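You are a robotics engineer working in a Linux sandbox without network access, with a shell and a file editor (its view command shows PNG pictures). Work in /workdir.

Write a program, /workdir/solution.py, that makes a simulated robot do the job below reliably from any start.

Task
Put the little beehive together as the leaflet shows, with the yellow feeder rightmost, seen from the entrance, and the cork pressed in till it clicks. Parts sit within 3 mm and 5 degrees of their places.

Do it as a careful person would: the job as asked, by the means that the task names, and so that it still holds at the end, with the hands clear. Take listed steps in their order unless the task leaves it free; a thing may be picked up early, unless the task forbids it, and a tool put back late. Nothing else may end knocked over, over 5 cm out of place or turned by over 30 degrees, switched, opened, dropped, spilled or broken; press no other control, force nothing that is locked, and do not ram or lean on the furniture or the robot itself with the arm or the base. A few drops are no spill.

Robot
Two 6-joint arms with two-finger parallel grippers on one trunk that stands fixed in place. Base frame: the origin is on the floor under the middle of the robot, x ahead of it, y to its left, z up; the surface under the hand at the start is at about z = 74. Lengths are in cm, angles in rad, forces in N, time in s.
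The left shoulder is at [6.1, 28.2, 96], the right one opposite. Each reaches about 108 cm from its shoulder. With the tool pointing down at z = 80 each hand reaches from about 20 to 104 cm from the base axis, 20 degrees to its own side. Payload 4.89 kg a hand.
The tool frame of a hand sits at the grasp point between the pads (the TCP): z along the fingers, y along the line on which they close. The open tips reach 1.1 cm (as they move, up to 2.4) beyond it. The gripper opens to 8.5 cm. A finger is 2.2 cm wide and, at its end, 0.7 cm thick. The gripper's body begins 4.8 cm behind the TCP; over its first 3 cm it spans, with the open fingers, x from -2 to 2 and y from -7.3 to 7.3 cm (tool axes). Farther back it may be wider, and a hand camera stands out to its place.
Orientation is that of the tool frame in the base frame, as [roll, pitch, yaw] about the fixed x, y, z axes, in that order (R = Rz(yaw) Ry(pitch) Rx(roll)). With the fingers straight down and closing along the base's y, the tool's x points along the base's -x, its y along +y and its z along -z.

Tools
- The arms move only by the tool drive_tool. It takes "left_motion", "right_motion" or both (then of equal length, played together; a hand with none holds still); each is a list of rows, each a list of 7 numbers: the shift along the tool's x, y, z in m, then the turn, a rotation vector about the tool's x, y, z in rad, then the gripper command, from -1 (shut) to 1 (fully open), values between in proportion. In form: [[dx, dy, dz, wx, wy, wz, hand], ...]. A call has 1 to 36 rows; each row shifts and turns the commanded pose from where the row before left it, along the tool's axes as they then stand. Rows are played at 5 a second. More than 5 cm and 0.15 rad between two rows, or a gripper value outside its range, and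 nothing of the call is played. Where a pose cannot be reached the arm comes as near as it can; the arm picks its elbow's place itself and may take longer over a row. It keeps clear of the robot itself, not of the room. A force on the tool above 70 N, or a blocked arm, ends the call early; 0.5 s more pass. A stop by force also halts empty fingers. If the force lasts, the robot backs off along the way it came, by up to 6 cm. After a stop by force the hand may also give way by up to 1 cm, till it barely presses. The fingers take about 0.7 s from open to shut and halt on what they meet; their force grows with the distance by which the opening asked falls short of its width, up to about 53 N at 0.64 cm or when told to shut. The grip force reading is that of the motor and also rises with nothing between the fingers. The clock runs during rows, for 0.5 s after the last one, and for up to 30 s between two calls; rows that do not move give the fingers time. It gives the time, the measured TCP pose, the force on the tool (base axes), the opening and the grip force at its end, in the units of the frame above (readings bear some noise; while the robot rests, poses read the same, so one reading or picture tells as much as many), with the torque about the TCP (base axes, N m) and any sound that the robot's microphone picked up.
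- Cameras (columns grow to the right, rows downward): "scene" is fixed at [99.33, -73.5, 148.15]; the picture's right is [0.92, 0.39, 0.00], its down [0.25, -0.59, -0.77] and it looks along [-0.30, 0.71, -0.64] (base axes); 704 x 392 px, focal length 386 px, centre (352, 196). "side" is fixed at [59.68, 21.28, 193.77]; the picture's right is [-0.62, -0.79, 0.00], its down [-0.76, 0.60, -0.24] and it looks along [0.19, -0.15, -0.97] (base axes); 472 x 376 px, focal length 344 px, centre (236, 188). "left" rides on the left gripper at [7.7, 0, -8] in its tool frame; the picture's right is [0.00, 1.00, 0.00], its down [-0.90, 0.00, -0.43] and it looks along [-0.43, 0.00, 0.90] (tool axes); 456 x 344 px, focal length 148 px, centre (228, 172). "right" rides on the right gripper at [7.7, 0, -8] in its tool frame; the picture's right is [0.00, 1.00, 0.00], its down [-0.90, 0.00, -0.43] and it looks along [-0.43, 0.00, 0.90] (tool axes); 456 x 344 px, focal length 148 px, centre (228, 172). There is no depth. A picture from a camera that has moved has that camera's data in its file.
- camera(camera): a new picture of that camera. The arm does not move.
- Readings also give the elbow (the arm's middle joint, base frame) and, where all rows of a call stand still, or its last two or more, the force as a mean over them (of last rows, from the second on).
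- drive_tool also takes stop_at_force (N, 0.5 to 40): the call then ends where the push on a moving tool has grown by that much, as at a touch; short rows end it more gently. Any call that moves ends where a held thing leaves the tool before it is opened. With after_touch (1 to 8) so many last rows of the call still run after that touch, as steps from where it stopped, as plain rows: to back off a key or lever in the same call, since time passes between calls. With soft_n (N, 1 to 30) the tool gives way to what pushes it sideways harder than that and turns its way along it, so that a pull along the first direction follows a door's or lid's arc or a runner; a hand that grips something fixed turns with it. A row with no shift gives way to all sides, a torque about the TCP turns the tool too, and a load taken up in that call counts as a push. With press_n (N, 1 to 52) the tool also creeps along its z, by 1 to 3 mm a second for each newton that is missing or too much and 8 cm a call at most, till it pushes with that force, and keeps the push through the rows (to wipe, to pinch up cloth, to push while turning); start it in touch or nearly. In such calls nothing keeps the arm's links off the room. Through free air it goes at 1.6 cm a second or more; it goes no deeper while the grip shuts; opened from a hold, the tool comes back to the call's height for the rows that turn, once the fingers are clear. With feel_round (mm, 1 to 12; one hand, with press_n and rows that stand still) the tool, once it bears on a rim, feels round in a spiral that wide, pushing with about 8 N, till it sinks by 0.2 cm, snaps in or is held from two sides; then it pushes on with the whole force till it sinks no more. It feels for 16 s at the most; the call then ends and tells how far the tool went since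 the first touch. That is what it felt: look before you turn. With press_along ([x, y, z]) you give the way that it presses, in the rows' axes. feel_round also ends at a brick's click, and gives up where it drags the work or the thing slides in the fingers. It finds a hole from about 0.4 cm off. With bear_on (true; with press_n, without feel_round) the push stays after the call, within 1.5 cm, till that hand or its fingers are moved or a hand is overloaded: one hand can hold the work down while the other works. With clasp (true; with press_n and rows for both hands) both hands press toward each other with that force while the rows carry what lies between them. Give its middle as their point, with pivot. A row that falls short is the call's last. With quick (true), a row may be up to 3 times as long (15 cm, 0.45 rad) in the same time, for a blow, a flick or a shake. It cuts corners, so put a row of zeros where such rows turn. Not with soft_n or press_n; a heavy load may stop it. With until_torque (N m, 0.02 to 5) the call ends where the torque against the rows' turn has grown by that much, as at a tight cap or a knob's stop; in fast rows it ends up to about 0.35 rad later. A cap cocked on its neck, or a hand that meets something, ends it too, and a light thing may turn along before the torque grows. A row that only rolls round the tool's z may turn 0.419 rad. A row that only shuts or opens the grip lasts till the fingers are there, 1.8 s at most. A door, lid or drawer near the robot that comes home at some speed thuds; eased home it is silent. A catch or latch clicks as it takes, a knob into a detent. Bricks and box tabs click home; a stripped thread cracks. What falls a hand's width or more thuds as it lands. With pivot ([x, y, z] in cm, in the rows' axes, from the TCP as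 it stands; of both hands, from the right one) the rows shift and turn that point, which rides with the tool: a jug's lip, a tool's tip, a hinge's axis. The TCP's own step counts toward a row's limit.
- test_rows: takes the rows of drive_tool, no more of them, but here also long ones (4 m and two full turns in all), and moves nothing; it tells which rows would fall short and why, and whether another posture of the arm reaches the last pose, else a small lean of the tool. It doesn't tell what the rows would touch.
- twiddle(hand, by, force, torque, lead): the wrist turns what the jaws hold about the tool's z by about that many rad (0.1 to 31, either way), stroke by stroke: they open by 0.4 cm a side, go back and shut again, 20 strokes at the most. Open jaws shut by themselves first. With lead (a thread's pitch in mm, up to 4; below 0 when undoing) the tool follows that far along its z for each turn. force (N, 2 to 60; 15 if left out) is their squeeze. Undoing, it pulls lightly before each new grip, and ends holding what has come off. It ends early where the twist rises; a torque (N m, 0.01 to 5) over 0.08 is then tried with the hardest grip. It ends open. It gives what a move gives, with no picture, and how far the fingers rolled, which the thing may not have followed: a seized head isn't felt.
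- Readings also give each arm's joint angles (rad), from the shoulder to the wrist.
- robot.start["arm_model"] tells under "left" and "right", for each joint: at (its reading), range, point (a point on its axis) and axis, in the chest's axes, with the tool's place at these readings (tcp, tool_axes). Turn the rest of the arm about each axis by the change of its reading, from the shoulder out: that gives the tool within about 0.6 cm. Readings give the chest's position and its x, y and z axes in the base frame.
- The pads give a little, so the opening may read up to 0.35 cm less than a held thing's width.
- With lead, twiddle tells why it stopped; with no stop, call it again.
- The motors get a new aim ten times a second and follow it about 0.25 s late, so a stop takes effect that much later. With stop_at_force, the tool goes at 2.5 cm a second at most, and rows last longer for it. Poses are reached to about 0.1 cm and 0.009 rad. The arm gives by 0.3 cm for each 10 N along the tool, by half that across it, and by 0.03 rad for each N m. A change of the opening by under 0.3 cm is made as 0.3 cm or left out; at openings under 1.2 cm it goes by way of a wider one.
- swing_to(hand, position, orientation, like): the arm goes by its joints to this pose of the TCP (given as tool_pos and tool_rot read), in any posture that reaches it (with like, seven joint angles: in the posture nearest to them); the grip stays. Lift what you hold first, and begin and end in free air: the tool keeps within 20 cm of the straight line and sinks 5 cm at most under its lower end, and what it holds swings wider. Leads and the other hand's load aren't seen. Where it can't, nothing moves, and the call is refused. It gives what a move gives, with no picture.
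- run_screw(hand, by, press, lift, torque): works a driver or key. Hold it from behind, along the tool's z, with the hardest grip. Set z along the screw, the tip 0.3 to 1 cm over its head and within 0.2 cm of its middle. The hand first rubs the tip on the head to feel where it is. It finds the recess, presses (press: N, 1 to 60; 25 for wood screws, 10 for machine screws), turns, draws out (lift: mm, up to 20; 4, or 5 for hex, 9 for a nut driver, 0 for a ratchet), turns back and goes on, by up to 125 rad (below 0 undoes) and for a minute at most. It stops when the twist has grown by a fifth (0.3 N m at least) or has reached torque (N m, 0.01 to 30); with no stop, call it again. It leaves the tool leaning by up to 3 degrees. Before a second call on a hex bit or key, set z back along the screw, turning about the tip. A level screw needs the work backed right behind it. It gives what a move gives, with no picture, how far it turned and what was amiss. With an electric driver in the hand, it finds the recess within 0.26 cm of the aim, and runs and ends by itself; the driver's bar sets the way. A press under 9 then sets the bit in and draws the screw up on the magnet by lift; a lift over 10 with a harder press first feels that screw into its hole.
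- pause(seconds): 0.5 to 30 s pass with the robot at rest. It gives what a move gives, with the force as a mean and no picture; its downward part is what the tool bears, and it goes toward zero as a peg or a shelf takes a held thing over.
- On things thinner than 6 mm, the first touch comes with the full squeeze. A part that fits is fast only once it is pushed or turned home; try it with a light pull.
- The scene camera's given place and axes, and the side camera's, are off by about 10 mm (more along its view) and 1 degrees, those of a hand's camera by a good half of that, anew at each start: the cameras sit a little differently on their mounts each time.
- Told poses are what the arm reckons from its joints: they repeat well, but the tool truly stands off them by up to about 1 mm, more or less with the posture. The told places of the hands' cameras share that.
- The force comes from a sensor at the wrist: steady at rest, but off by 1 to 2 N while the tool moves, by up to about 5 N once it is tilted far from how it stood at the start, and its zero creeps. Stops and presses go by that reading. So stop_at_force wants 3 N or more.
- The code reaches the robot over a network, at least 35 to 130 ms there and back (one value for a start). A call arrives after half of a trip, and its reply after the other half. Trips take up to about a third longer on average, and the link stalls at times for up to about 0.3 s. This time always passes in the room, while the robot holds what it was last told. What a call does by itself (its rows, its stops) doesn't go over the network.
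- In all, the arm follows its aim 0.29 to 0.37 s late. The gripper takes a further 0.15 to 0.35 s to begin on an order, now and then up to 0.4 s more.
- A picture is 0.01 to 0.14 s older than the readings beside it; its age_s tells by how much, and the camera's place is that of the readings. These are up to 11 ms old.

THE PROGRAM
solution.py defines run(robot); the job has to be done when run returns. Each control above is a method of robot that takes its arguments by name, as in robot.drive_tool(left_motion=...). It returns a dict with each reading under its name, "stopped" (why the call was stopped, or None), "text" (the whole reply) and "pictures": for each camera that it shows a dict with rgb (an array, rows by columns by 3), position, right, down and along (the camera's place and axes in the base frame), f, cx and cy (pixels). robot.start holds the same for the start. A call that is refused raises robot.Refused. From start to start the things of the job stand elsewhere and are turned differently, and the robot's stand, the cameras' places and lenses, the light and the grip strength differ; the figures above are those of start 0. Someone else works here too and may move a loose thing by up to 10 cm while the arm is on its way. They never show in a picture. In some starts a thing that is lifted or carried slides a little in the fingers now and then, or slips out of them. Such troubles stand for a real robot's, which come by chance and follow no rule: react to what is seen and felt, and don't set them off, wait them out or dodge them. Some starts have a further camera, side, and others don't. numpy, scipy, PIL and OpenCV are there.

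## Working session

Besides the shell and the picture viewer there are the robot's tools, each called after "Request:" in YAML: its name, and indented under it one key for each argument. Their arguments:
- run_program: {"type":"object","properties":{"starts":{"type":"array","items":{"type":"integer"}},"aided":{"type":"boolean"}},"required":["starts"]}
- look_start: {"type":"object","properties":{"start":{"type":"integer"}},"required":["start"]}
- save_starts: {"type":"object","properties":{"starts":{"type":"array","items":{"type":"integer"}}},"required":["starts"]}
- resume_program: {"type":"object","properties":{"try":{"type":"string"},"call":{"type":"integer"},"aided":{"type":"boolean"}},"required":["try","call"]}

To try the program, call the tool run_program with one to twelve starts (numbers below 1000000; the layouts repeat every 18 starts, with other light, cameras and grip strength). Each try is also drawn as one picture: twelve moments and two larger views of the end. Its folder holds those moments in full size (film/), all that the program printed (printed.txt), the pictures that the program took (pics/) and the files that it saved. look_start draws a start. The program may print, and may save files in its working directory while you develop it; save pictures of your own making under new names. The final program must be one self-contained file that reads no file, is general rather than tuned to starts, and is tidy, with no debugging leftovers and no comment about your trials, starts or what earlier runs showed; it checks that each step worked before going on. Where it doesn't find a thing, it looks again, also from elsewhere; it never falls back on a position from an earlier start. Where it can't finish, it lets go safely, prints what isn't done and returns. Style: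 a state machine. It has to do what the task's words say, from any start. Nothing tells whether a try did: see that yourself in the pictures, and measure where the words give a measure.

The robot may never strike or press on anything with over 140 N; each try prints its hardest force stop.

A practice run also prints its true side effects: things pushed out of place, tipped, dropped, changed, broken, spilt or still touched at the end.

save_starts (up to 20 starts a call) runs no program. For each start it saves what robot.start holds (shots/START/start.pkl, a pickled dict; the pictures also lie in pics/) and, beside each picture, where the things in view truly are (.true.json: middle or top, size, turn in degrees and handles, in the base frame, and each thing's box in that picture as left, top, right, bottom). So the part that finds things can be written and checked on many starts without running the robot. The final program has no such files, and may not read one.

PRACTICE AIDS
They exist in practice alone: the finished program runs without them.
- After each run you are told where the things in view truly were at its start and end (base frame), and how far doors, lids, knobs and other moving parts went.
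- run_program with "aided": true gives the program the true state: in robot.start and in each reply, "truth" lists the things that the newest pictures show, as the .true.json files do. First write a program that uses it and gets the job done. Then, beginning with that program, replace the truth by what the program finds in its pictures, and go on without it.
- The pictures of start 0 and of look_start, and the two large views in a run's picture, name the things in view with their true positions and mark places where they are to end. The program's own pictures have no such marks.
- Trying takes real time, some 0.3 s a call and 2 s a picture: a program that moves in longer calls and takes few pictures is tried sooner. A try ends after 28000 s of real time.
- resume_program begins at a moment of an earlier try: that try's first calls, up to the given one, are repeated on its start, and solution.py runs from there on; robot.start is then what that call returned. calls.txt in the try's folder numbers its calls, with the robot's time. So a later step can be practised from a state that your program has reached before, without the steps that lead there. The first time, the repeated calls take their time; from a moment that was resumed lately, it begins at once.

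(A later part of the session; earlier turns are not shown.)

```bash
cd /workdir && cat src/a_head.py src/e_parts.py src/f_search.py
```

```text
"""Assembles the little beehive with a two-armed robot.

The parts are found with the hand cameras by fitting solid models to the pictures.  A state machine
then takes them one by one, in the leaflet's order, through find, grasp, carry, seat and check.
Lengths are in cm and angles in rad; a pose is a 4 x 4 matrix in the robot's base frame.
"""
import contextlib
import dataclasses
import enum
import functools
import itertools

import cv2
import numpy as np
from scipy.spatial import ConvexHull
from scipy.spatial.transform import Rotation

HANDS = ("left", "right")
UP = np.array([0.0, 0.0, 1.0])


# ---------------------------------------------------------------------------------------- poses

def shift(x=0.0, y=0.0, z=0.0):
    pose = np.eye(4)
    pose[:3, 3] = x, y, z
    return pose


def turn(x=0.0, y=0.0, z=0.0):
    """The pose of a rotation vector."""
    pose = np.eye(4)
    pose[:3, :3] = cv2.Rodrigues(np.array([x, y, z], float))[0]
    return pose


def upright(x, y, z, yaw):
    return shift(x, y, z) @ turn(z=yaw)


def tool_down(x, y, z, yaw=0.0, lean=0.0):
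    """The tool pointing down, its camera behind it as seen along yaw, its fingers leaning ahead by lean."""
    return upright(x, y, z, yaw) @ turn(y=np.pi - lean)


def pose_of(position, axes):
    pose = shift(*position)
    pose[:3, :3] = Rotation.from_matrix(np.transpose(axes)).as_matrix()
    return pose


def inverse(pose):
    out = np.eye(4)
    out[:3, :3] = pose[:3, :3].T
    out[:3, 3] = -pose[:3, :3].T @ pose[:3, 3]
    return out


def carried(pose, points):
    return points @ pose[:3, :3].T + pose[:3, 3]


def rotation_vector(pose):
    return Rotation.from_matrix(pose[:3, :3]).as_rotvec()


def yaw_of(pose):
    return np.arctan2(pose[1, 0] - pose[0, 1], pose[0, 0] + pose[1, 1])


def tilt_of(pose):
    return np.arccos(np.clip(pose[2, 2], -1, 1))


def apart(a, b):
    """Distance and angle between two poses."""
    return np.linalg.norm(a[:3, 3] - b[:3, 3]), np.linalg.norm(rotation_vector(inverse(a) @ b))


def blend(a, b, share):
    """The pose that lies this share of the straight way from a to b."""
    pose = a @ turn(*share * rotation_vector(inverse(a) @ b))
    pose[:3, 3] = a[:3, 3] + share * (b[:3, 3] - a[:3, 3])
    return pose


def wrapped(angle, period=2 * np.pi):
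    return (angle + period / 2) % period - period / 2


def unit(vectors):
    return vectors / np.maximum(np.linalg.norm(vectors, axis=-1, keepdims=True), 1e-9)



# ---------------------------------------------------------------------------------------- parts
# A part's frame has its origin in the middle of its underside and x along the hive's long side.
# The entrance looks toward -y, so that +x is to the right for one who stands before it.

TABLE_HEIGHT = 74.0
TABLE = (Model(green=[box(30, 150, -100, 100, -3, 0)]), shift(z=TABLE_HEIGHT))
SPIGOT = 0.55           # how deep a tier sits in the collar of the one below
SLOTS = np.array([-1.5, -0.5, 0.5, 1.5])
SLOT_PITCH, RACK_PITCH = 3.5, 4.3
LUG_DEPTH = 0.8         # from a box's rim down to the tops of its frames


def wall(*outline):
    return ring(7.6, 5.8, outline)


def collar(height):
    return wall((0.58, height - SPIGOT), (1.2, height - SPIGOT), (1.2, height), (0.81, height))


def lining(height):
    return wall((0, 0), (0.58, 0), (0.58, height - SPIGOT), (0, height - SPIGOT))


def cladding(height):
    return wall((0.58, 0.5), (1.2, 0.5), (1.2, height - SPIGOT), (0.58, height - SPIGOT)) + collar(height)


def notched_rails(pitch, end, bottom, ledge):
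    """Two rails along x, each with five teeth between which four frames hang."""
    solids = mirrored(box(-end, end, 5.1, 5.8, bottom, ledge), y=True)
    for middle in pitch * np.arange(-2, 3):
        corners = np.array([(sign * (pitch / 2 - notch) + middle, z) for sign in (-1, 1)
                            for notch, z in ((0.92, ledge), (1.48, ledge + 1.02))])
        corners[np.abs(corners[:, 0]) > 2 * pitch, 0] = np.sign(middle) * end
        solids += mirrored(prism(corners, 1, 5.1, 5.8), y=True)
    return solids


def floor_model():
    solids = [box(-7.6, 7.6, -5.8, 5.8, 0, 1.2), box(-3.6, 3.6, -7, -5.8, 0, 1.2), box(-5, 5, -10, -7, 0, 1.2)]
    for front, *rest in (wall((0, 0), (1.2, 0), (1.2, 3.8 - SPIGOT), (0, 3.8 - SPIGOT)), collar(3.8)):
        solids += rest + mirrored(np.maximum(front, [3.6, -np.inf, -np.inf]), x=True)
    for y in (-7.45, -5.7):
        solids += mirrored(box(2.05, 3.6, y, y + 0.35, 1.2, 1.8), x=True)
    return Model(cedar=solids)


def box_model(height, paint):
    return Model(pine=lining(height) + notched_rails(SLOT_PITCH, 7.6, height - 3, height - 2),
                 **{paint: cladding(height)})


def frame_model(height, paint, comb):
    bars = [box(-0.9, 0.9, -5.7, 5.7, height - 1.2, height), box(-0.9, 0.9, -4.7, 4.7, 0, 0.4)]
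    bars += mirrored(box(-0.9, 0.9, 4.3, 4.7, 0.4, height - 1.2), y=True)
    return Model(**{paint: bars, comb: [box(-0.77, 0.77, -4.3, 4.3, 0.4, height - 1.2)]})


def feeder_model():
    trough, rim = (ring(0.65, 4.4, [(0, low), (0.25, low), (0.25, high), (0, high)])
                   for low, high in ((0, 9.7), (9.7, 9.8)))
    return Model(ochre=trough + [box(-0.65, 0.65, -4.4, 4.4, 0, 0.4)],
                 yellow=rim + mirrored(box(-0.9, 0.9, 4.65, 5.7, 8.6, 9.8), y=True))


def cover_model():
    circle = np.array([(np.cos(angle), np.sin(angle)) for angle in np.arange(17) * np.pi / 8])
    rim = circle / np.abs(circle).max(axis=1, keepdims=True) * [7.6, 5.8]
    plate = [prism(np.vstack([1.1 * circle[k:k + 2], rim[k:k + 2]]), 2, 0.3, 1.0) for k in range(16)]
    return Model(cedar=plate, pine=lining(3.0), mint=cladding(3.0))


def roof_model():
    slope = prism([(0, 3.71), (0.86, 3.71), (9.6, 1.29), (9.55, 0.97), (0, 3.39)], 1, -7.6, 7.6)
    return Model(slate=mirrored(slope, x=True), cedar=[box(-0.88, 0.88, -7.55, 7.55, 3.7, 5.4)],
                 white=[prism([(-8.8, 0.5), (8.8, 0.5), (8.8, 1.15), (0, 3.39), (-8.8, 1.15)], 1, -7, 7)],
                 pine=[box(-8.18, 8.18, -6.38, 6.38, 0, 0.5)])


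def rack_model(ledge, **frames):
    solids = [box(-8.77, 8.77, -6.38, 6.38, 0, 0.8)] + notched_rails(RACK_PITCH, 8.77, 0.8, ledge)
    solids += mirrored(box(-8.77, 8.77, 5.8, 6.38, 0.8, ledge + 0.57), y=True)
    painted = {"cedar": solids}
    for part, (half, low, high) in {"bar": (5.7, ledge, ledge + 1.2), "comb": (4.7, 1.6, ledge)}.items():
        if part in frames:
            painted.setdefault(frames[part], []).extend(box(x - 0.9, x + 0.9, -half, half, low, high)
                                                        for x in RACK_PITCH * SLOTS)
    return Model(**painted)


@dataclasses.dataclass(frozen=True)
class Pinch:
    """A place where the fingers can take a part from above."""
    x: float
    y: float
    bottom: float       # the height to which the finger tips go down
    heading: float      # of the line on which they close
    width: float
    openings: tuple     # for going down over it, the preferred one first
    drawback: float = 0.0


def wall_pinches(height, depth, railed=False):
    width = 1.9 if railed else 1.2
    return ([Pinch(side * 8.2, y, height - depth, 0, 1.2, (3.0, 2.0), abs(y) / 5)
             for side in (-1, 1) for y in (-3.3, 0, 3.3)]
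            + [Pinch(x, side * (7 - width / 2), height - depth, np.pi / 2, width, (width + 1.8, width + 0.8),
                     abs(x) / 5 + 0.5 * railed) for side in (-1, 1) for x in (-3.5, 0, 3.5)])


def bar_pinches(height):
    return [Pinch(0, y, height - depth, 0, 1.8, (3.4, 2.8, 2.2), abs(y) / 5 + 1.5 - depth)
            for y in (-3.6, -1.8, 0, 1.8, 3.6) for depth in (1.5, 1.0)]


@dataclasses.dataclass(eq=False)
class Kind:
    name: str
    model: Model
    pinches: list = ()
    symmetry: int = 2       # in how many ways, turned about the vertical, it looks the same
    levels: tuple = (0.0,)  # how far above the table it may stand or hang
    loaded: Model = None    # how a rack looks with its frames

    @property
    def looks(self):
        return [self.model] + [self.loaded] * bool(self.loaded)


FLOOR = Kind("floor", floor_model(), [p for p in wall_pinches(3.8, 2.2) if p.y > -6], symmetry=1)
BLOCK = Kind("entrance block", Model(red=[box(-3.5, 3.5, -0.6, 0.6, 0.7, 1.95)]
                                     + mirrored(box(1.2, 3.5, -0.6, 0.6, 0, 0.7), x=True)),
             [Pinch(x, 0, 0.75 - abs(x) / 7, np.pi / 2, 1.2, (3.0, 2.0), abs(x) / 2) for x in (-2.6, 0, 2.6)])
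DEEP_BOX = Kind("deep box", box_model(11.6, "blue"), wall_pinches(11.6, 2.9, railed=True))
DEEP_FRAME = Kind("deep frame", frame_model(9.8, "cedar", "brood"), bar_pinches(9.8), levels=(0.0, 0.8, 1.6))
FEEDER = Kind("feeder", feeder_model(), bar_pinches(9.8), levels=(0.0, 0.8, 1.6))
EXCLUDER = Kind("queen excluder", Model(pine=lining(3.0) + cladding(3.0), wire=[box(-7.6, 7.6, -5.8, 5.8, 0.2, 0.58)]),
                wall_pinches(3.0, 2.0))
SHALLOW_BOX = Kind("shallow box", box_model(8.4, "white"), wall_pinches(8.4, 2.9, railed=True))
SHALLOW_FRAME = Kind("shallow frame", frame_model(6.6, "pine", "honey"), bar_pinches(6.6), levels=(0.0, 0.8, 1.6))
COVER = Kind("inner cover", cover_model(), wall_pinches(3.0, 1.7))
CORK = Kind("cork", Model(pine=[lathe((1.5, 2.1), (1.5, 0.95)), lathe((1.06, 0.95), (0.97, 0))]),
            [Pinch(0, 0, 1.1, heading, 3.0, (5.0, 4.0)) for heading in np.arange(8) * np.pi / 8], symmetry=16)
ROOF = Kind("roof", roof_model(), [Pinch(0, y, 3.9, 0, 1.8, (3.6,), abs(y) / 4) for y in (-3, 0, 3)])
DEEP_RACK = Kind("deep rack", rack_model(10.2), loaded=rack_model(10.2, bar="cedar", comb="brood"))
SHALLOW_RACK = Kind("shallow rack", rack_model(7.0), loaded=rack_model(7.0, bar="pine", comb="honey"))
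RACK_OF = {DEEP_FRAME: DEEP_RACK, FEEDER: DEEP_RACK, SHALLOW_FRAME: SHALLOW_RACK}
TIERS = (FLOOR, DEEP_BOX, EXCLUDER, SHALLOW_BOX, COVER, ROOF)
INVENTORY = {ROOF: 1, DEEP_BOX: 1, SHALLOW_BOX: 1, EXCLUDER: 1, COVER: 1, FLOOR: 1, DEEP_RACK: 1,
             SHALLOW_RACK: 1, DEEP_FRAME: 3, FEEDER: 1, SHALLOW_FRAME: 4, BLOCK: 1, CORK: 1}


def hive_steps():
    """The leaflet's steps after the floor: each part's kind and its place in the floor's frame."""
    steps, level = [(BLOCK, shift(0, -6.4, 1.2))], 3.8 - SPIGOT
    for tier, frames in ((DEEP_BOX, [DEEP_FRAME] * 3 + [FEEDER]), (EXCLUDER, []),
                         (SHALLOW_BOX, [SHALLOW_FRAME] * 4), (COVER, []), (ROOF, [])):
        top = level + tier.model.high[2]
        steps.append((tier, shift(z=level)))
        steps += [(frame, shift(x, 0, top - LUG_DEPTH - frame.model.high[2]))
                  for frame, x in zip(frames, SLOT_PITCH * SLOTS)]
        if tier is COVER:
            steps.append((CORK, shift(z=level + 0.05)))
        level = top - SPIGOT
    return steps


STEPS = hive_steps()


# --------------------------------------------------------------------------------------- search

CELL = 0.4
WORK_AREA = (52.0, 118.0, -72.0, 78.0)


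def likeness(colours, paint, shade=1.0):
    """From 0 to 1: how well colours fit a paint on a face that gets this share of the light from above."""
    own = np.float32(COLOURS[paint] * shade)
    unclipped = np.maximum(own * (colours / own).max(axis=-1, keepdims=True), colours)
    seen, own = np.log(np.where(colours > 245, unclipped, np.maximum(colours, 0)) + 15), np.log(own + 15)
    level = (seen - own).mean(axis=-1)
    tint = own - own.mean(axis=-1, keepdims=True)
    off = seen - own - level[..., None]
    depth, paler = np.linalg.norm(tint, axis=-1), (off * unit(tint)).sum(axis=-1)
    misfit = ((level / 0.42) ** 2 + (paler / (0.1 + 0.2 * depth)) ** 2
              + ((off ** 2).sum(axis=-1) - paler ** 2) / (0.09 + 0.06 * depth) ** 2)
    return 1 / (1 + misfit / 4) ** 2


@functools.lru_cache(maxsize=48)
def painted(view, paint):
    """For each pixel: its likeness to the paint times its weight, and the weight; steep rays count most."""
    pixels = np.indices(view.clear.shape[::-1]).T.reshape(-1, 2)
    weight = view.clear * np.maximum(-view.rays(pixels)[:, 2], 0).reshape(view.clear.shape) ** 3
    return np.float32(np.dstack([weight * likeness(view.image, paint), weight]))


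def paint_map(views, paint, height, area):
    """For each cell of a level plane: how much the views show the paint there, and how much they show another."""
    x0, x1, y0, y1 = area
    total = 0
    for view in views:
        lens = np.c_[np.diag([view.focal, view.focal, 1])[:, :2], np.r_[view.centre, 1]]
        plane = np.c_[[0, CELL, 0], [CELL, 0, 0], np.array([x0, y0, height]) - view.eye]
        total = total + cv2.warpPerspective(painted(view, paint), lens @ view.pose[:3, :3].T @ plane,
                                            (round((y1 - y0) / CELL), round((x1 - x0) / CELL)),
                                            flags=cv2.INTER_LINEAR | cv2.WARP_INVERSE_MAP)
    return total[..., 0] / (total[..., 1] + 0.01), (total[..., 1] - total[..., 0]) / (total[..., 1] + 0.01)


def top_pattern(model, rest):
    """The resting model from above, in layers: paint, height, points on the layer and points just round it."""
    span = np.arange(-model.radius - 1.5, model.radius + 1.5, 0.2)
    middle = carried(rest, model.middle)
    grid = np.dstack(np.meshgrid(span + middle[0], span + middle[1], indexing="ij"))
    eye = middle + [0.03, 0.03, 400]
    rays = unit(np.c_[grid.reshape(-1, 2), np.full(len(span) ** 2, middle[2])] - eye)
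    depth, paint, _, _ = cast([(model, rest)], eye, rays)
    paint, height = paint.reshape(grid.shape[:2]), (eye[2] + rays[:, 2] * depth).reshape(grid.shape[:2])
    step = np.floor(np.minimum(height.max() - height, 99) / 0.7)
    layers = []
    for each, level in sorted(set(zip(paint[height > -1], step[height > -1]))):
        inside = (paint == each) & (step == level)
        gap = cv2.distanceTransform(np.uint8(~inside), cv2.DIST_L2, 3) * 0.2
        outside = (gap > 0.3) & (gap < 0.9) & ((paint != each) | (step > level + 4))
        if outside.sum() > 8 and inside.sum() > 12:
            layers.append((each, np.median(height[inside]), grid[inside], grid[outside]))
    return layers


def likely_poses(views, kind, look, rest, area, count):
    """Scores and poses on the table, best first, at which the look's pattern from above shows in the views."""
    layers, chance = top_pattern(look, rest), np.random.default_rng(0)
    margin = int(np.linalg.norm(np.vstack([layer[3] for layer in layers]), axis=1).max() / CELL) + 2
    wide = np.array(area) + np.array([-1, 1, -1, 1]) * margin * CELL
    probes = []
    for paint, height, inside, outside in layers:
        maps = paint_map(views, paint, TABLE_HEIGHT + height, wide)
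        share = round(80 * len(outside) / sum(len(layer[3]) for layer in layers) + 0.2)
        for seen, points in zip(maps, (inside, outside)):
            probes += [(seen, point) for point in chance.choice(points, share)]
    rows, columns = np.array(probes[0][0].shape) - 2 * margin
    period = 2 * np.pi / (kind.symmetry if tilt_of(rest) < 0.1 else 1)
    yaws = np.linspace(0, period, int(period * look.radius / 0.7) + 1, endpoint=False)
    scores = np.zeros((len(yaws), rows, columns), np.float32)
    for score, yaw in zip(scores, yaws):
        corners = np.rint(np.array([point for _, point in probes]) @ turn(z=yaw)[:2, :2].T / CELL).astype(int) + margin
        for (seen, _), (row, column) in zip(probes, corners):
            score += seen[row:row + rows, column:column + columns]
    found = []
    for _ in range(count):
        best, row, column = np.unravel_index(scores.argmax(), scores.shape)
        pose = upright(area[0] + row * CELL, area[2] + column * CELL, TABLE_HEIGHT, yaws[best]) @ rest
        found.append((scores[best, row, column] / len(probes), look, pose))
        alike = np.abs(wrapped(yaws - yaws[best], period)) < 0.6
        scores[alike, max(row - 6, 0):row + 7, max(column - 6, 0):column + 7] = -np.inf
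    return found


def paint_match(views, model, pose, others):
    """How well the colours fit, over the pixels in which the model should show among the other things."""
    inner = carried(pose, np.random.default_rng(0).uniform(model.low, model.high, (250, 3)))
    fits = [np.zeros(1)]
    for view in views:
        pixels = view.project(inner)
        pixels = pixels[view.sees(pixels)]
        _, paint, normal, met = cast([(model, pose)] + others + view.carrying, view.eye, view.rays(pixels))
        own = met == 0
        if own.any():
            shade = 0.55 + 0.45 * np.maximum(normal[own, 2:], 0)
            fits.append(likeness(view.colours(pixels[None, own])[0], paint[own], shade))
    return np.concatenate(fits).mean()


def best_views(views, model, pose, count=3):
    """The views that show most of the model."""
    points = carried(pose, model.points[::7])
    return sorted(views, key=lambda view: -view.sees(view.project(points)).mean() ** 2
                  * (view.eye[2] - pose[2, 3]) / np.linalg.norm(view.eye - pose[:3, 3]) ** 2)[:count]


def clearance(a, b, far=1.5):
    """The gap between two (model, pose) pairs, at most far; below zero where they overlap."""
    gap = far
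    if np.linalg.norm(carried(a[1], a[0].middle) - carried(b[1], b[0].middle)) < a[0].radius + b[0].radius + far:
        for (model, pose), (other, other_pose) in ((a, b), (b, a)):
            points = carried(inverse(other_pose) @ pose, model.points)
            points = points[((points > other.low - far) & (points < other.high + far)).all(axis=1)]
            if len(points):
                gap = min(gap, other.distance(points).min())
    return gap


# ---------------------------------------------------------------------------------------- scene

@dataclasses.dataclass(eq=False)
class Thing:
    kind: Kind
    pose: np.ndarray
    place: np.ndarray = None    # in the floor's frame, once it is part of the hive

    @property
    def solid(self):
        return self.kind.model, self.pose

    @property
    def points(self):
        return carried(self.pose, self.kind.model.points)


def overlaps(kind, pose, solids):
    snug = RACK_OF[kind].model if kind in RACK_OF else None
    return any(clearance((kind.model, pose), solid) < (-0.7 if solid[0] is snug else -0.4) for solid in solids)


def crowds(kind, pose, solids):
    """Whether the part's middle would be where something else stands; only frames may be in a rack."""
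    middle = carried(pose, kind.model.middle)
    for model, place in solids:
        outside = np.abs(carried(inverse(place), middle) - model.middle) - (model.high - model.middle)
        holder = model is TABLE[0] or kind in RACK_OF and model is RACK_OF[kind].model
        if not holder and outside[:2].max() < 0.5:
            return True
    return False


def same_place(kind, a, b, near):
    turned = wrapped(yaw_of(inverse(a) @ b), 2 * np.pi / kind.symmetry)
    return np.linalg.norm(a[:3, 3] - b[:3, 3]) < near and abs(turned) < 0.4 and tilt_of(inverse(a) @ b) < 0.4


class Scene:
    """What is known to stand on the table."""

    def __init__(self):
        self.things = []
        self.surface = None     # the cells of a skyline that are known to be table top

    def without(self, *left_out):
        return [thing for thing in self.things if thing not in left_out]

    def all(self, *kinds):
        return [thing for thing in self.things if thing.kind in kinds]

    @property
    def floor(self):
        return self.all(FLOOR)[0]

    @property
    def hive(self):
        return [thing for thing in self.things if thing.place is not None]

    def loose(self, kind):
        return [thing for thing in self.all(kind) if thing.place is None]

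    def copy(self):
        scene = Scene()
        scene.things, scene.surface = [dataclasses.replace(thing) for thing in self.things], self.surface
        return scene

    def solids(self, *left_out):
        return [thing.solid for thing in self.without(*left_out)] + [TABLE]

    def rack_slots(self, kind):
        return [rack.pose @ shift(x, 0, 1.6) for rack in self.all(RACK_OF.get(kind)) for x in RACK_PITCH * SLOTS]

    def racked(self, rack):
        """The frames that hang in a rack, each with its place there."""
        return [(thing, place) for thing in self.things if RACK_OF.get(thing.kind) is rack.kind
                for x, yaw in itertools.product(RACK_PITCH * SLOTS, (0, np.pi)) for place in [upright(x, 0, 1.6, yaw)]
                if apart(thing.pose, rack.pose @ place)[0] < 1.2 and apart(thing.pose, rack.pose @ place)[1] < 0.2]

    def sightings(self, views, kind, area, count, others):
        """Scores and poses, best first, at which the views show a part of this kind among the other solids."""
        likely = [each for look in kind.looks for level in kind.levels
                  for each in likely_poses(views, kind, look, shift(z=level), area, 25)]
        guesses = [(kind.model, pose) for pose in self.rack_slots(kind)]
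        wanted = len(guesses) + 2 * count + 3 * len(kind.looks) + 2 * len(kind.levels)
        for _, look, pose in sorted(likely, key=lambda each: -each[0]):
            if (len(guesses) < wanted and not any(look is seen and same_place(kind, pose, at, 2) for seen, at in guesses)
                    and not crowds(kind, pose, others)):
                guesses.append((look, pose))
        leeway = (0.8, 0.8, 0.8, 0.08, 0.04, 0.1) if len(kind.levels) > 1 else (0.8, 0.8, 0.3, 0.01, 0.01, 0.1)
        found = []
        for look, guess in guesses:
            near = best_views(views, look, guess)
            result = fit(near, [(look, np.eye(4))], guess, others, leeway)
            if result.match > 0.35 and not overlaps(kind, result.pose, others):
                found.append((result.match + 0.7 * paint_match(near, look, result.pose, others), result.pose))
        return sorted(found, key=lambda each: -each[0])

    def discover(self, views, kind, count, least_score):
        """Adds things of this kind until there are so many, as far as the views show them."""
        known = None
        while known != len(self.all(kind)) < count:
            known = len(self.all(kind))
            for score, pose in self.sightings(views, kind, WORK_AREA, count - known, self.solids()):
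                twins = [twin.solid for twin in self.all(kind)]
                if (score > least_score and len(twins) < count
                        and not crowds(kind, pose, twins) and not overlaps(kind, pose, twins)):
                    self.things.append(Thing(kind, pose))
```

```bash
cd /workdir && cat src/g_arm.py src/h_plan.py dev/debug.py
```

```text
# ------------------------------------------------------------------------------- arms and routes

LEAST_SLACK = 0.4       # of the arm's full stretch that stays unused
MOST_ROLL = 2.93        # of the last joint
LINK_RADIUS = 5.5


class Arm:
    """Works out how one arm stands for poses of its tool."""

    def __init__(self, start, hand):
        told = start["arm_model"][hand]
        chest = pose_of(start["chest position"], start["chest axes"])
        tool = chest @ pose_of(told["tcp"], told["tool_axes"])
        axes = np.array(told["axis"]) @ chest[:3, :3].T
        self.base, shoulder, _, elbow, forearm_end, knuckle, flange = carried(chest, np.array(told["point"]))
        wrist = knuckle + axes[5] * ((flange - knuckle) @ axes[5])
        across = axes[1] * np.sign(np.cross(wrist - self.base, axes[1])[2])
        self.wrist = carried(inverse(tool), wrist)
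        self.offset, self.forearm_offset = across @ (wrist - self.base), across @ (forearm_end - self.base)
        self.upper_arm = np.linalg.norm(np.cross(across, elbow - shoulder))
        self.forearm = np.linalg.norm(np.cross(across, forearm_end - elbow))
        link = unit(np.cross(across, tool[:3, 2]))
        self.link = link @ (knuckle - wrist)
        self.roll_sign = np.sign(axes[6] @ tool[:3, 2])
        self.roll_zero = told["at"][6] + self.roll_sign * np.arctan2(link @ tool[:3, 1], link @ tool[:3, 0])

    def postures(self, poses):
        """For an array of poses: the unused stretch, the last joint's angle and points along the links."""
        wrist = poses[..., :3, :3] @ self.wrist + poses[..., :3, 3]
        x, y, _ = np.moveaxis(wrist - self.base, -1, 0)
        heading = np.arctan2(y, x) - np.arcsin(np.clip(self.offset / np.hypot(x, y), -1, 1))
        ahead = np.stack([np.cos(heading), np.sin(heading), 0 * heading], axis=-1)
        across = np.cross(UP, ahead)
        link = unit(np.cross(across, poses[..., :3, 2]))
        roll = wrapped(self.roll_zero - self.roll_sign * np.arctan2((link * poses[..., :3, 1]).sum(axis=-1),
                                                                    (link * poses[..., :3, 0]).sum(axis=-1)))
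        knuckle = wrist + self.link * link
        out, rise = ((knuckle - self.base) * ahead).sum(axis=-1), knuckle[..., 2] - self.base[2]
        span = np.hypot(out, rise)
        lift = np.arctan2(rise, out) + np.arccos(np.clip(
            (self.upper_arm ** 2 + span ** 2 - self.forearm ** 2) / (2 * self.upper_arm * span), -1, 1))[...]
        elbow = self.base + self.forearm_offset * across + self.upper_arm * (
            np.cos(lift)[..., None] * ahead + np.sin(lift)[..., None] * UP)
        end = knuckle + (self.forearm_offset - self.offset) * across
        links = [wrist + 5 * poses[..., :3, 2], wrist, knuckle, (knuckle + end) / 2]
        links += [end + share * (elbow - end) for share in (0, 0.2, 0.4)]
        return self.upper_arm + self.forearm - span, roll, np.stack(links, axis=-2)

    def strain(self, poses, solids=()):
        """How awkward the poses are for the arm; infinite where it can't take them among the solids."""
        slack, roll, links = self.postures(poses)
        for model, pose in solids:
            if pose[2, 3] + model.high[2] + LINK_RADIUS > links[..., 2].min():
                outside = np.abs(carried(inverse(pose), links) - model.middle) - (model.high - model.middle)
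                slack = slack * (np.linalg.norm(np.maximum(outside, 0), axis=-1).min(axis=-1) > LINK_RADIUS)
        inward = -(poses[..., :2, 2] * unit(poses[..., :2, 3] - self.base[:2])).sum(axis=-1)
        cost = (np.maximum(4 - slack, 0) / 2 + np.maximum(1.2 - slack, 0) * 2
                + np.maximum(np.abs(roll) - 2.6, 0) * 2 + np.maximum(inward, 0) * 3)
        return np.where((slack > LEAST_SLACK) & (np.abs(roll) < MOST_ROLL) & (inward < 0.55), cost, np.inf)


class Skyline:
    """How high things stand over each square centimetre, for moving above them."""
    CORNER, SIZE = np.array([0, -120]), (160, 240)

    def __init__(self, things):
        self.tops = np.full(self.SIZE, TABLE_HEIGHT, np.float32)
        for thing in things:
            self.tops = np.maximum(self.tops, self.covered(thing.points) * np.float32(thing.points[:, 2].max()))
        self.near, self.wide = (cv2.dilate(self.tops, cv2.getStructuringElement(cv2.MORPH_ELLIPSE, (size, size)))
                                for size in (5, 11))

    @classmethod
    def cells(cls, points):
        cells = np.clip(np.rint(points[..., :2] - cls.CORNER).astype(np.int32), 0, np.int32(cls.SIZE) - 1)
        return cells[..., 0], cells[..., 1]

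    @classmethod
    def covered(cls, points):
        """The cells under the points' convex hull."""
        outline = cv2.convexHull(np.stack(cls.cells(points)[::-1], axis=1))
        return cv2.fillConvexPoly(np.zeros(cls.SIZE, np.uint8), outline, 1)

    def lacking(self, arm, body, poses):
        """How much each pose must rise for the body's points (in the tool frame) and the arm to pass freely."""
        points = np.einsum("nij,pj->npi", poses[:, :3, :3], body) + poses[:, None, :3, 3]
        lack = []
        for tops, places, margin in ((self.near, points, 2.0), (self.wide, arm.postures(poses)[2], LINK_RADIUS + 1)):
            lack.append((tops[self.cells(places)] + margin - places[..., 2]).max(axis=1))
        return np.maximum(np.maximum(*lack), 0)


def arch(heights):
    """The lowest line without a dip that nowhere lies under these heights."""
    count = len(heights)
    line = np.array(heights)
    for a, b in itertools.combinations(range(count), 2):
        line[a:b + 1] = np.maximum(line[a:b + 1], np.linspace(heights[a], heights[b], b - a + 1))
    return line


def route(arm, skyline, body, start, goal):
    """Poses from above the start to above the goal, over all that stands between; None if there is no way."""
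    shares = np.linspace(0, 1, 21)
    swing = yaw_of(goal @ inverse(start))
    for pull, swing in itertools.product((0, 12, 24), (swing, swing - np.copysign(2 * np.pi, swing))):
        unswung = turn(z=-swing) @ goal
        poses = np.array([turn(z=share * swing) @ blend(start, unswung, share)
                          for share in (np.clip((shares - 0.15) / 0.7, 0, 1) if pull else shares)])
        poses[:, :3, 3] = start[:3, 3] + np.outer(shares, goal[:3, 3] - start[:3, 3])
        pulled = pull * np.minimum(4 * np.minimum(shares, 1 - shares), 1)
        poses[:, :2, 3] -= pulled[:, None] * unit(poses[:, :2, 3] - arm.base[:2])
        lack = skyline.lacking(arm, body, poses)
        lack[1:-1] = np.max([lack[:-2], lack[1:-1], lack[2:]], axis=0) if apart(start, goal)[0] > 25 else lack[1:-1]
        poses[:, 2, 3] = arch(poses[:, 2, 3] + lack)
        slack, roll, _ = arm.postures(poses)
        if slack.min() > LEAST_SLACK / 2 and np.abs(np.unwrap(roll)).max() < MOST_ROLL + 0.08:
            return list(poses)
    return None


def body_points(opening, held=None):
    """Points all over the gripper and over the (model, place) that it holds, in the tool frame."""
    points = gripper(round(opening, 1)).points[::5]
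    return points if held is None else np.vstack([points, carried(held[1], held[0].points[::2])])


# ------------------------------------------------------------------------------------- planning

LEANS = np.radians(np.arange(-50, 51, 10))
CANTS = np.radians([0, -11, 11, -22, 22])
STAGING_COST = 2.5      # of setting a part down on the way, in the measure of the arms' strain
MOVING_COST = 10.0      # of building elsewhere than where the floor stands
EASY_BUILD = 30.0       # the cost of a whole hive up to which no better site is sought


@functools.cache
def grasps(kind):
    """All ways to take a part of this kind: the pinches, the tool's poses in the part's frame, and drawbacks."""
    ways = list(itertools.product(kind.pinches, (-np.pi / 2, np.pi / 2), LEANS))
    poses = [tool_down(pinch.x, pinch.y, pinch.bottom + 1.1 * abs(np.sin(lean)), pinch.heading + side, lean)
             @ shift(z=-tip_length(pinch.width)) for pinch, side, lean in ways]
    return ([pinch for pinch, _, _ in ways], np.array(poses),
            np.array([pinch.drawback + (lean / 0.45) ** 2 for pinch, _, lean in ways]))


@dataclasses.dataclass
class Plan:
    """How one hand takes a thing to its goal."""
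    thing: Thing
    side: int               # which hand
    number: int             # of the grasp
    taking: np.ndarray      # the tool's pose in the thing's frame as the fingers shut
    goal: np.ndarray
    opening: float          # when going down to take it
    release: float          # when letting go
    cost: float
    place: np.ndarray = None    # of the goal in the floor's frame, where it lies in the hive

    @property
    def pinch(self):
        return grasps(self.thing.kind)[0][self.number]

    @property
    def grasp(self):
        return grasps(self.thing.kind)[1][self.number]


def raised(poses, height):
    return shift(z=height) @ poses


def alike_poses(kind, pose):
    return [pose @ turn(z=angle) for angle in np.arange(kind.symmetry) * 2 * np.pi / kind.symmetry]


def entry_height(kind):
    """From how far above its place in the hive the part is lowered."""
    return kind.model.high[2] + LUG_DEPTH + 1.2 if kind in RACK_OF else {BLOCK: 3.5, CORK: 3.5}.get(kind, 2.2)


def finger_room(pinch, tool, own, solids):
    """The widest of the pinch's openings that has room at this pose, and what its tightness costs."""
    best = None, np.inf
    for rank, opening in enumerate(pinch.openings):
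        hand = gripper(opening), tool
        gap = min(clearance(hand, solid) for solid in solids if solid is not TABLE)
        if min(gap, clearance(hand, own), clearance(hand, TABLE)) > 0.05:
            best = min(best, (opening, 0.2 * rank + 2.5 * max(0.7 - gap, 0)), key=lambda each: each[1])
            if gap > 0.7:
                break
    return best


def cheapest(plans):
    return min(filter(None, plans), key=lambda plan: plan.cost, default=None)


class Planner:
    """Chooses hands, grasps and places."""

    def __init__(self, arms, scene):
        self.arms, self.scene = arms, scene
        self.failed = []        # (thing, number of the grasp) of attempts that went wrong
        self.in_hand = None     # the plan of a thing that is still held

    def reach_costs(self, kind, poses, lift, solids=()):
        """For each hand, each of the part's poses and each grasp: the arm's strain there and when lifted."""
        tools = np.array(poses)[:, None] @ grasps(kind)[1]
        return np.array([np.maximum(arm.strain(tools, solids), arm.strain(raised(tools, lift))) for arm in self.arms])

    def takings(self, thing, solids=()):
        """For each hand and grasp: the cost, and the tool's pose in the thing's frame.

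        A narrow part that stands on the table may be taken with the fingers canted; it tips as they shut.
        """
        pinches, places, drawbacks = grasps(thing.kind)
        narrow = min(thing.kind.model.high[:2]) < 1 and thing.pose[2, 3] < TABLE_HEIGHT + 0.5
        cants = CANTS if narrow else CANTS[:1]
        middles = np.array([upright(pinch.x, pinch.y, pinch.bottom + 0.7, pinch.heading) for pinch in pinches])
        ways = np.array([middles @ turn(y=cant) @ np.linalg.inv(middles) @ places for cant in cants])
        costs = np.array([np.maximum(arm.strain(thing.pose @ ways, solids), arm.strain(raised(thing.pose @ ways, 2)))
                          for arm in self.arms]) + 5 * np.abs(cants)[:, None] + drawbacks
        for number in (number for failed, number in self.failed if failed is thing):
            costs[..., [pinch == pinches[number] for pinch in pinches]] += 0.4
            costs[..., number] += 1
        if self.in_hand:
            costs[:] = np.inf
            costs[self.in_hand.side, 0, self.in_hand.number] = 0
        return costs.min(axis=1, keepdims=True), ways[costs.argmin(axis=1), np.arange(len(places))]

    def placing_costs(self, kind, goal):
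        return self.reach_costs(kind, alike_poses(kind, goal), entry_height(kind)).min(axis=1, keepdims=True)

    def access(self, thing, solids):
        """The least that it costs to take the thing among these solids."""
        costs, ways = self.takings(thing, solids)
        best = np.inf
        for side, _, number in zip(*np.unravel_index(np.argsort(costs, axis=None)[:80], costs.shape)):
            if costs[side, 0, number] < best:
                room = finger_room(grasps(thing.kind)[0][number], thing.pose @ ways[side, number], thing.solid, solids)
                best = min(best, costs[side, 0, number] + room[1])
        return best

    def transfer(self, thing, goals, lift, goal_costs=0.0):
        """The least awkward way to bring the thing to one of the goals, lowering it by lift; None if there is none."""
        kind, solids, skyline = thing.kind, self.scene.solids(thing), Skyline(self.scene.without(thing))
        pinches, places, _ = grasps(kind)
        costs, ways = self.takings(thing, solids)
        costs = costs + self.reach_costs(kind, goals, lift, solids) + np.reshape(goal_costs, (-1, 1))
        for arm, cost in zip(self.arms, costs):
            cost += 0.1 * np.abs(arm.postures(np.array(goals)[:, None] @ places)[1] - arm.postures(thing.pose @ places)[1])
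        room = functools.cache(lambda side, n: finger_room(pinches[n], thing.pose @ ways[side, n], thing.solid, solids))
        best, tried = None, np.zeros(len(pinches))
        for side, choice, number in zip(*np.unravel_index(np.argsort(costs, axis=None), costs.shape)):
            cost, goal, bound = costs[side, choice, number], goals[choice], best.cost - 0.2 if best else np.inf
            if cost >= bound or tried.sum() > 150:
                break
            opening, tightness = room(side, number)
            if cost + tightness >= bound or tried[number] > (60 if self.in_hand else 5):
                continue
            tried[number] += 1
            start, end = thing.pose @ ways[side, number], goal @ places[number]
            release, end_tightness = finger_room(pinches[number], end, (kind.model, goal), solids)
            cost += tightness + 0.3 * end_tightness
            body = body_points(opening, (kind.model, inverse(places[number])))
            if cost < bound and route(self.arms[side], skyline, body, start, end):
                best = Plan(thing, side, number, ways[side, number], goal, opening, release, cost)
        return best

    def free_spots(self, thing, margin, added=(), ignored=()):
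        """Poses on the table at which the thing would stand clear of the others by the margin."""
        free = Skyline([*self.scene.without(thing, *ignored), *added]).tops <= TABLE_HEIGHT
        room = cv2.distanceTransform(np.uint8(free), cv2.DIST_L2, 5) * self.scene.surface
        middles = np.argwhere(room[::2, ::2] > margin) * 2 + Skyline.CORNER
        model, spots = thing.kind.model, []
        footprint = np.array(list(itertools.product(*np.linspace(model.low[:2], model.high[:2], 9).T)))
        for yaw in np.arange(0, 2 * np.pi - 0.01, 2 * np.pi if thing.kind is CORK else np.pi / 12):
            fits = room[Skyline.cells(middles[:, None] + footprint @ turn(z=yaw)[:2, :2].T)].min(axis=1) > margin
            spots += [upright(x, y, TABLE_HEIGHT, yaw) for x, y in middles[fits]]
        return spots

    def staging(self, thing, site):
        """A plan that sets the thing down where it can be taken anew, beside the finished hive."""
        kind, hive = thing.kind, [(FLOOR.model, site)] + [(each.model, site @ place) for each, place in STEPS]
        onward = grasps(kind)[2] + self.placing_costs(kind, site @ dict(STEPS)[kind])
        for margin in (4.5, 2.5, 1.5):
            spots = self.free_spots(thing, margin, [Thing(FLOOR, site)])
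            spots = [spots[index] for index in np.random.default_rng(0).permutation(len(spots))[:150]]
            if spots:
                costs = (onward + self.reach_costs(kind, spots, 4, hive)).min(axis=(0, 2))
                plan = self.transfer(thing, spots, 3, costs + STAGING_COST)
                if plan:
                    return plan
        return None

    def floor_move(self, site):
        """The next move that brings the floor to the site: small parts that are in the way go first."""
        for thing in self.scene.all(BLOCK, CORK):
            if clearance((FLOOR.model, site), thing.solid) < 1:
                return self.staging(thing, site)
        return self.transfer(self.scene.floor, [site], 3)

    def rescue(self, step):
        """A plan that fetches a part from behind the hive before this step's tier bars the way to it."""
        site, kinds = self.scene.floor.pose, [kind for kind, _ in STEPS]
        built = [(kind.model, site @ place) for kind, place in STEPS]
        for thing in self.scene.without(*self.scene.hive):
            if thing.kind in kinds[step + 1:] and apart(thing.pose, site)[0] < 35:
                turn_of = len(kinds) - 1 - kinds[::-1].index(thing.kind)
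                now = self.access(thing, self.scene.solids(thing))
                soon = self.access(thing, self.scene.solids(thing) + [built[step]])
                later = self.access(thing, self.scene.solids(thing, *self.scene.all(*kinds[:turn_of])) + built[:turn_of])
                if soon > now + 1 and later > now + STAGING_COST and (plan := self.staging(thing, site)):
                    return plan
        return None

    def put_down(self, plan, site):
        """A plan that frees the hand of what it holds by this plan; None if there is none."""
        planner = Planner(self.arms, self.scene)
        planner.in_hand = plan
        if plan.thing.kind is FLOOR:
            return planner.transfer(plan.thing, self.free_spots(plan.thing, 1.5)[::10] + [site], 3)
        return planner.staging(plan.thing, site)

    def next_move(self, site):
        """The next plan on the way to a hive at this site; None if there is none."""
        floor = self.scene.floor
        if floor.place is None:
            return self.floor_move(site)
        step = len(self.scene.hive) - 1
        kind, place = STEPS[step]
        if kind in (DEEP_BOX, SHALLOW_BOX) and (plan := self.rescue(step)):
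            return plan
        things = self.scene.loose(kind)
        things = [thing for thing in things if crowds(kind, thing.pose, [floor.solid])] or things
        plan = cheapest(self.transfer(thing, alike_poses(kind, floor.pose @ place), entry_height(kind)) for thing in things)
        if plan:
            plan.place = inverse(floor.pose) @ plan.goal
        if not plan or plan.cost > STAGING_COST + 1.5:
            plan = cheapest([plan] + [self.staging(thing, floor.pose) for thing in things])
        return plan

    def rehearse(self, site):
        """What it would cost to build the whole hive at this site; steps that can't be done count dearly."""
        scene, total = self.scene.copy(), 0.0
        planner = Planner(self.arms, scene)
        for _ in range(len(STEPS) + 8):
            if scene.floor.place is None and same_place(FLOOR, scene.floor.pose, site, 1.5):
                scene.floor.place = np.eye(4)
            plan = planner.next_move(site) if len(scene.hive) <= len(STEPS) else None
            if plan is None:
                break
            plan.thing.pose, plan.thing.place, total = plan.goal, plan.place, total + plan.cost + plan.cost ** 2 / 5
        return total + 100 * (len(STEPS) + 1 - len(scene.hive))

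    def site_strain(self, site):
        """About how awkward it is for the arms to put the parts together at this site."""
        return sum((self.placing_costs(kind, site @ place) + grasps(kind)[2]).min(axis=(1, 2)).clip(0, 4).mean()
                   * INVENTORY[kind] for kind, place in dict(STEPS).items())

    def site(self):
        """Where to build: where the floor stands, unless the arms work much more easily elsewhere."""
        floor, small = self.scene.floor, self.scene.all(BLOCK, CORK)
        options = [(self.rehearse(floor.pose), floor.pose)]
        if options[0][0] > EASY_BUILD:
            spots = self.free_spots(floor, 1.9, ignored=small)
            spots = sorted(spots, key=lambda spot: np.hypot(*spot[:2, 3] * [1, 2]) + 10 * abs(spot[0, 0]))[:300:2]
            in_the_way = [sum(clearance((FLOOR.model, spot), thing.solid) < 1 for thing in small) for spot in spots]
            costs = [self.site_strain(spot) + STAGING_COST * count for spot, count in zip(spots, in_the_way)]
            for index in np.argsort(costs):
                if len(options) < 6 and not any(same_place(FLOOR, spots[index], site, 3) for _, site in options):
                    options.append((self.rehearse(spots[index]) + MOVING_COST, spots[index]))
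        return min(options, key=lambda each: each[0])[1]


# ================= DEBUG
import pickle as _pk, time as _tm
np.set_printoptions(precision=2, suppress=True, linewidth=200)
_B = []; _LOG = []; _TRUTH = [None]; _N = [0]; _T0 = _tm.time(); _F = []
_NAMES = {'hive floor':FLOOR,'entrance block':BLOCK,'deep hive box':DEEP_BOX,'deep frame':DEEP_FRAME,'frame feeder':FEEDER,'queen excluder':EXCLUDER,'shallow hive box':SHALLOW_BOX,'shallow frame':SHALLOW_FRAME,'inner cover':COVER,'cork bung':CORK,'hive roof':ROOF}
def _say(*a):
    if not _F: _F.append(open('trace.txt', 'w'))
    print(*a, file=_F[0], flush=True)
def _six(T): return np.r_[T[:3, 3], np.degrees(rotation_vector(T))]
def _err(kind, pose):
    c = carried(pose, kind.model.middle)
    T = [t for t in _TRUTH[0] or [] if _NAMES.get(t['name']) is kind]
    if not T: return ''
    t = min(T, key=lambda t: np.linalg.norm(t['centre'] - c))
    return f"err {c - t['centre']} yaw {np.degrees(wrapped(yaw_of(pose) - np.radians(t['yaw']), np.pi)):.1f} tilt {np.degrees(tilt_of(pose)):.1f}/{t['tilt']}"
class _Spy:
    def __init__(s, robot): s.r = robot; s.start = robot.start; s.Refused = robot.Refused
    def __getattr__(s, name):
        def call(**kw):
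            r = getattr(s.r, name)(**kw); _N[0] += 1
            if name == 'camera': _TRUTH[0] = r.get('truth'); return r
            for h in HANDS:
                if h + '_motion' in kw:
                    extra = [l for l in r['text'].split('\n') if not l.startswith(('left_', 'right_', 'chest', 'time_s', 'left joints', 'right joints', 'truth'))]
                    extra = [l.replace('the force on the tool changed by as much as was asked; the commanded pose now lies on the row\'s line, as far along as the tool got', 'TOUCH') for l in extra]
                    _say(f"    #{_N[0]} t{r['time_s']:.0f} {h[0]} rows {len(kw[h + '_motion'])}", {k: v for k, v in kw.items() if 'motion' not in k} or '', r[h + '_tool_pos'], 'w', r[h + '_width'], 'F', r[h + '_wrist_force'], 'T', r[h + '_torque'], *extra)
            return r
        return call
_fit = fit
def fit(views, group, guess, others, leeway, reaches=(8, 3)):
    f = _fit(views, group, guess, others, leeway, reaches)
    if reaches != (8, 3):
        _say(f"      fit #{_N[0]} n{len(views)} match {f.match:.2f} {reaches[0]} moved {_six(inverse(guess) @ f.pose)}")
        names = {id(k.model): k.name for k in INVENTORY}; names[id(TABLE[0])] = 'table'
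        pack = lambda L: [(names[id(m)], p) for m, p in L]
        _LOG.append(dict(n=_N[0], views=[(v.n, v.pose, v.opening, v.hand, v.mount, pack(v.carrying)) for v in views], group=pack(group), guess=guess, others=pack(others), leeway=leeway, reaches=reaches, pose=f.pose, match=f.match, truth=_TRUTH[0]))
    return f
_misfit = misfit; _M = [None]
def misfit(thing, goal):
    r = _misfit(thing, goal); _M[0] = f"aside {r[0]:.2f} proud {r[1]:.2f}"; _say('      misfit', _M[0]); return r
_view_of = Hand.view_of
def _vo(self, picture, opening):
    v = _view_of(self, picture, opening); v.n, v.opening, v.hand, v.mount = _N[0], opening, self.name, self.mount_error; return v
Hand.view_of = _vo
def _wrap(name, after=None):
    f = getattr(Builder, name)
    def g(self, *a, **k):
        if after is None: _say(f"{name.upper()} #{_N[0]} real {_tm.time() - _T0:.0f}")
        try: r = f(self, *a, **k)
        except Exception as e:
            if after is None: _say('  TROUBLE', repr(e)); print(f'#{_N[0]}', name, 'TROUBLE', repr(e)[:150])
            raise
        if after: after(self, r, *a)
        elif name == 'choose' and r is State.APPROACH:
            p = self.plan; _say(f"== {p.thing.kind.name} at {_six(p.thing.pose)} {HANDS[p.side]} lean {np.degrees(tilt_of(p.grasp @ turn(y=np.pi))):.0f} cant {np.degrees(apart(p.grasp, p.taking)[1]):.0f} {p.pinch} open {p.opening}/{p.release} cost {p.cost:.1f} -> {'hive' if p.place is not None else 'table'} {_six(p.goal)} attempt {self.attempts}")
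        elif name == 'check':
            ok = self.plan.thing.place is not None
            _say('  CHECKED', self.plan.thing.kind.name, f"m {_LOG[-2]['match']:.2f} {_LOG[-1]['match']:.2f}", _M[0], 'OK' if ok else 'BAD', _err(self.plan.thing.kind, self.plan.thing.pose))
            if not ok: print(f'#{_N[0]}', 'check BAD', self.plan.thing.kind.name, _M[0])
        elif name == 'survey':
            for t in self.scene.things: _say('  ', t.kind.name, _six(t.pose))
        _pk.dump(_LOG, open('fits.pkl', 'wb')) if name in ('finish', 'recover') else None
        return r
    setattr(Builder, name, g)
for _s in State:
    if _s is not State.DONE: _wrap(_s.name.lower())
_wrap('locate', lambda s, r, t, v: _say('      locate', t.kind.name, r, _err(t.kind, t.pose)))
_wrap('look_holding', lambda s, r: _say('      hold', _six(s.hand.hold @ s.plan.grasp), _err(s.hand.held.kind, s.hand.held.pose)))
_wrap('locate_hive', lambda s, r, *a: _say('      hive', _six(s.scene.floor.pose), [_err(t.kind, t.pose) for t in sorted(s.scene.hive, key=lambda t: t.points[:, 2].max())][-1]))
_wrap('lower', lambda s, r, *a: _say('      lower', *a, f'-> {(s.hand.held.pose - s.goal)[2, 3]:.2f}'))
def run(robot):
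    try: Builder(_Spy(robot)).run()
    finally: _pk.dump(_LOG, open('fits.pkl', 'wb'))
    print('calls', _N[0], 'real', round(_tm.time() - _T0))
```

```bash
cd /workdir && grep -n "== cork" runs/011_start0/trace.txt runs/011_start3/trace.txt runs/011_start28/trace.txt | cut -c1-200; grep -n -A32 "^PRESS" runs/011_start3/trace.txt | head -60 | cut -c1-250
```

```text
runs/011_start0/trace.txt:1104:== cork at [89.04 -3.89 74.04  0.01 -0.    1.11] right lean 30 cant 0 Pinch(x=0, y=0, bottom=1.1, heading=np.float64(2.356194490192345), width=3.0, openings=(5.0, 4.0), 
runs/011_start0/trace.txt:1156:== cork at [83.51  9.68 98.71  1.52 -2.08  4.96] left lean 10 cant 0 Pinch(x=0, y=0, bottom=1.1, heading=np.float64(1.1780972450961724), width=3.0, openings=(5.0, 4.0), 
runs/011_start3/trace.txt:1053:== cork at [ 90.6  -16.17  74.04  -0.09  -0.15  -0.18] right lean 10 cant 0 Pinch(x=0, y=0, bottom=1.1, heading=np.float64(1.1780972450961724), width=3.0, openings=(5.0,
runs/011_start3/trace.txt:1109:== cork at [77.91 -0.05 98.68 -0.12 -1.63 22.22] left lean 10 cant 0 Pinch(x=0, y=0, bottom=1.1, heading=np.float64(2.748893571891069), width=3.0, openings=(5.0, 4.0), d
runs/011_start28/trace.txt:993:== cork at [102.2   -4.47  73.73   0.    -0.04  -0.38] right lean 40 cant 0 Pinch(x=0, y=0, bottom=1.1, heading=np.float64(2.356194490192345), width=3.0, openings=(5.0, 
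runs/011_start28/trace.txt:1042:== cork at [80.72  0.5  98.67  2.   -2.97 -1.75] right lean 10 cant 0 Pinch(x=0, y=0, bottom=1.1, heading=np.float64(1.9634954084936207), width=3.0, openings=(5.0, 4.0)
1085:PRESS #412 real 576
1086-      fit #413 n1 match 0.59 3 moved [ 0.01  0.    0.01 -0.01 -0.01 -0.  ]
1087-      fit #413 n1 match 0.63 12 moved [-0.    0.    0.25  0.01  0.02  0.  ]
1088-      fit #413 n1 match 0.67 12 moved [ 0.21 -0.05 -0.12 -0.01 -0.03  0.  ]
1089-      hold [ 0.07  0.   -0.   -0.01 -0.21  0.  ] err [-0.13  0.04  0.  ] yaw -48.7 tilt 0.2/1
1090-      fit #413 n1 match 0.74 3 moved [-0.01 -0.05  0.01  0.08 -0.01 -0.03]
1091-      fit #413 n1 match 0.74 12 moved [-0.01 -0.05  0.01  0.08 -0.01 -0.03]
1092-      hive [ 77.77  -0.05  74.05  -0.06   0.07 -90.09] err [-0.09  0.05  0.05] yaw -0.1 tilt 0.1/0
1093-    #414 t737 r rows 2 {'stop_at_force': 5.0} [77.43, -0.07, 107.3] w 3.0 F [-1.2, 0.1, 0.4] T [0.0, -0.18, 0.0]
1094-    #415 t740 r rows 10 {'stop_at_force': 5.0} [77.55, -0.08, 103.42] w 3.0 F [-1.0, -0.2, 0.3] T [0.04, -0.13, 0.0]
1095-    #416 t741 r rows 9 {'stop_at_force': 5.0} [77.51, -0.06, 103.16] w 3.0 F [-1.2, 0.1, 1.4] T [0.01, -0.18, 0.01] stopped in row 5 (right hand): TOUCH
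1096-      lower -0.5 -> 0.80
1097-    #417 t745 r rows 15 {'press_n': 52.0, 'press_along': [0.166224837881397, 0.0035426645340225463, 0.9860815142772441]} [77.46, -0.06, 102.33] w 3.0 F [-7.7, -2.3, 51.9] T [-0.1, -0.21, -0.07] heard: snap
1098-    #418 t748 r rows 2  [77.57, -0.04, 102.36] w 5.04 F [-1.2, -0.2, 0.2] T [0.04, -0.15, 0.02]
1099-    #419 t749 r rows 8 {'stop_at_force': 8} [77.58, -0.02, 101.89] w 5.04 F [-0.1, -0.4, 2.1] T [0.12, -0.15, -0.02] stopped in row 2 (right hand): TOUCH
1100-    #420 t750 r rows 2  [77.53, 0.02, 102.17] w 3.0 F [-0.6, 0.1, 6.2] T [0.09, -0.13, -0.02]
1101-    #421 t752 r rows 3 {'stop_at_force': 4} [77.52, -0.0, 102.17] w 3.0 F [-0.6, -0.3, 1.0] T [0.07, -0.18, 0.02] stopped in row 3 (right hand): TOUCH
1102-    #422 t755 r rows 15 {'press_n': 52.0, 'press_along': [0.17509277691431827, 0.0005834982064924531, 0.9845517655269713]} [77.48, 0.01, 102.14] w 3.0 F [-2.6, -1.2, 50.7] T [-0.23, 0.07, -0.02]
1103-    #423 t757 r rows 5  [77.56, 0.01, 102.17] w 3.0 F [-3.5, 0.7, 0.6] T [0.0, -0.25, -0.02]
1104-  TROUBLE Trouble('the right arm fell short of its pose')
1105-RECOVER #423 real 612
1106-    #424 t759 r rows 2  [77.57, -0.0, 102.17] w 5.04 F [-1.1, -0.3, 0.5] T [0.06, -0.15, 0.0]
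1107-    #425 t762 r rows 10 {'stop_at_force': 14} [77.57, -0.02, 105.83] w 5.04 F [-0.7, -0.1, -0.1] T [0.02, -0.09, -0.01]
1108-CHOOSE #425 real 615
1109-== cork at [77.91 -0.05 98.68 -0.12 -1.63 22.22] left lean 10 cant 0 Pinch(x=0, y=0, bottom=1.1, heading=np.float64(2.748893571891069), width=3.0, openings=(5.0, 4.0), drawback=0.0) open 5.0/5.0 cost 1.3 -> hive [77.81 -0.05 98.7   0.02  0.08 22
1110-APPROACH #425 real 615
1111-    #426 t766 r rows 16  [56.01, -46.19, 108.09] w 5.04 F [-0.4, -0.2, 0.2] T [0.04, -0.05, 0.0]
1112-    #427 t770 l rows 16  [77.7, 0.31, 106.15] w 3.0 F [-0.5, 1.0, -0.4] T [-0.13, -0.06, 0.02]
1113-    #428 t772 l rows 2  [77.7, 0.33, 106.16] w 5.0 F [-0.5, 1.1, -0.3] T [-0.14, -0.06, 0.0]
1114-      fit #429 n1 match 0.51 3 moved [ 0.17 -0.1  -0.04  0.32  0.39  0.18]
1115-      fit #429 n1 match 0.51 12 moved [ 0.17 -0.12 -0.04  0.07  0.23  1.84]
1116-      locate cork True err [-0.02 -0.08 -0.3 ] yaw -48.6 tilt 1.2/0
1117-GRASP #429 real 620
```

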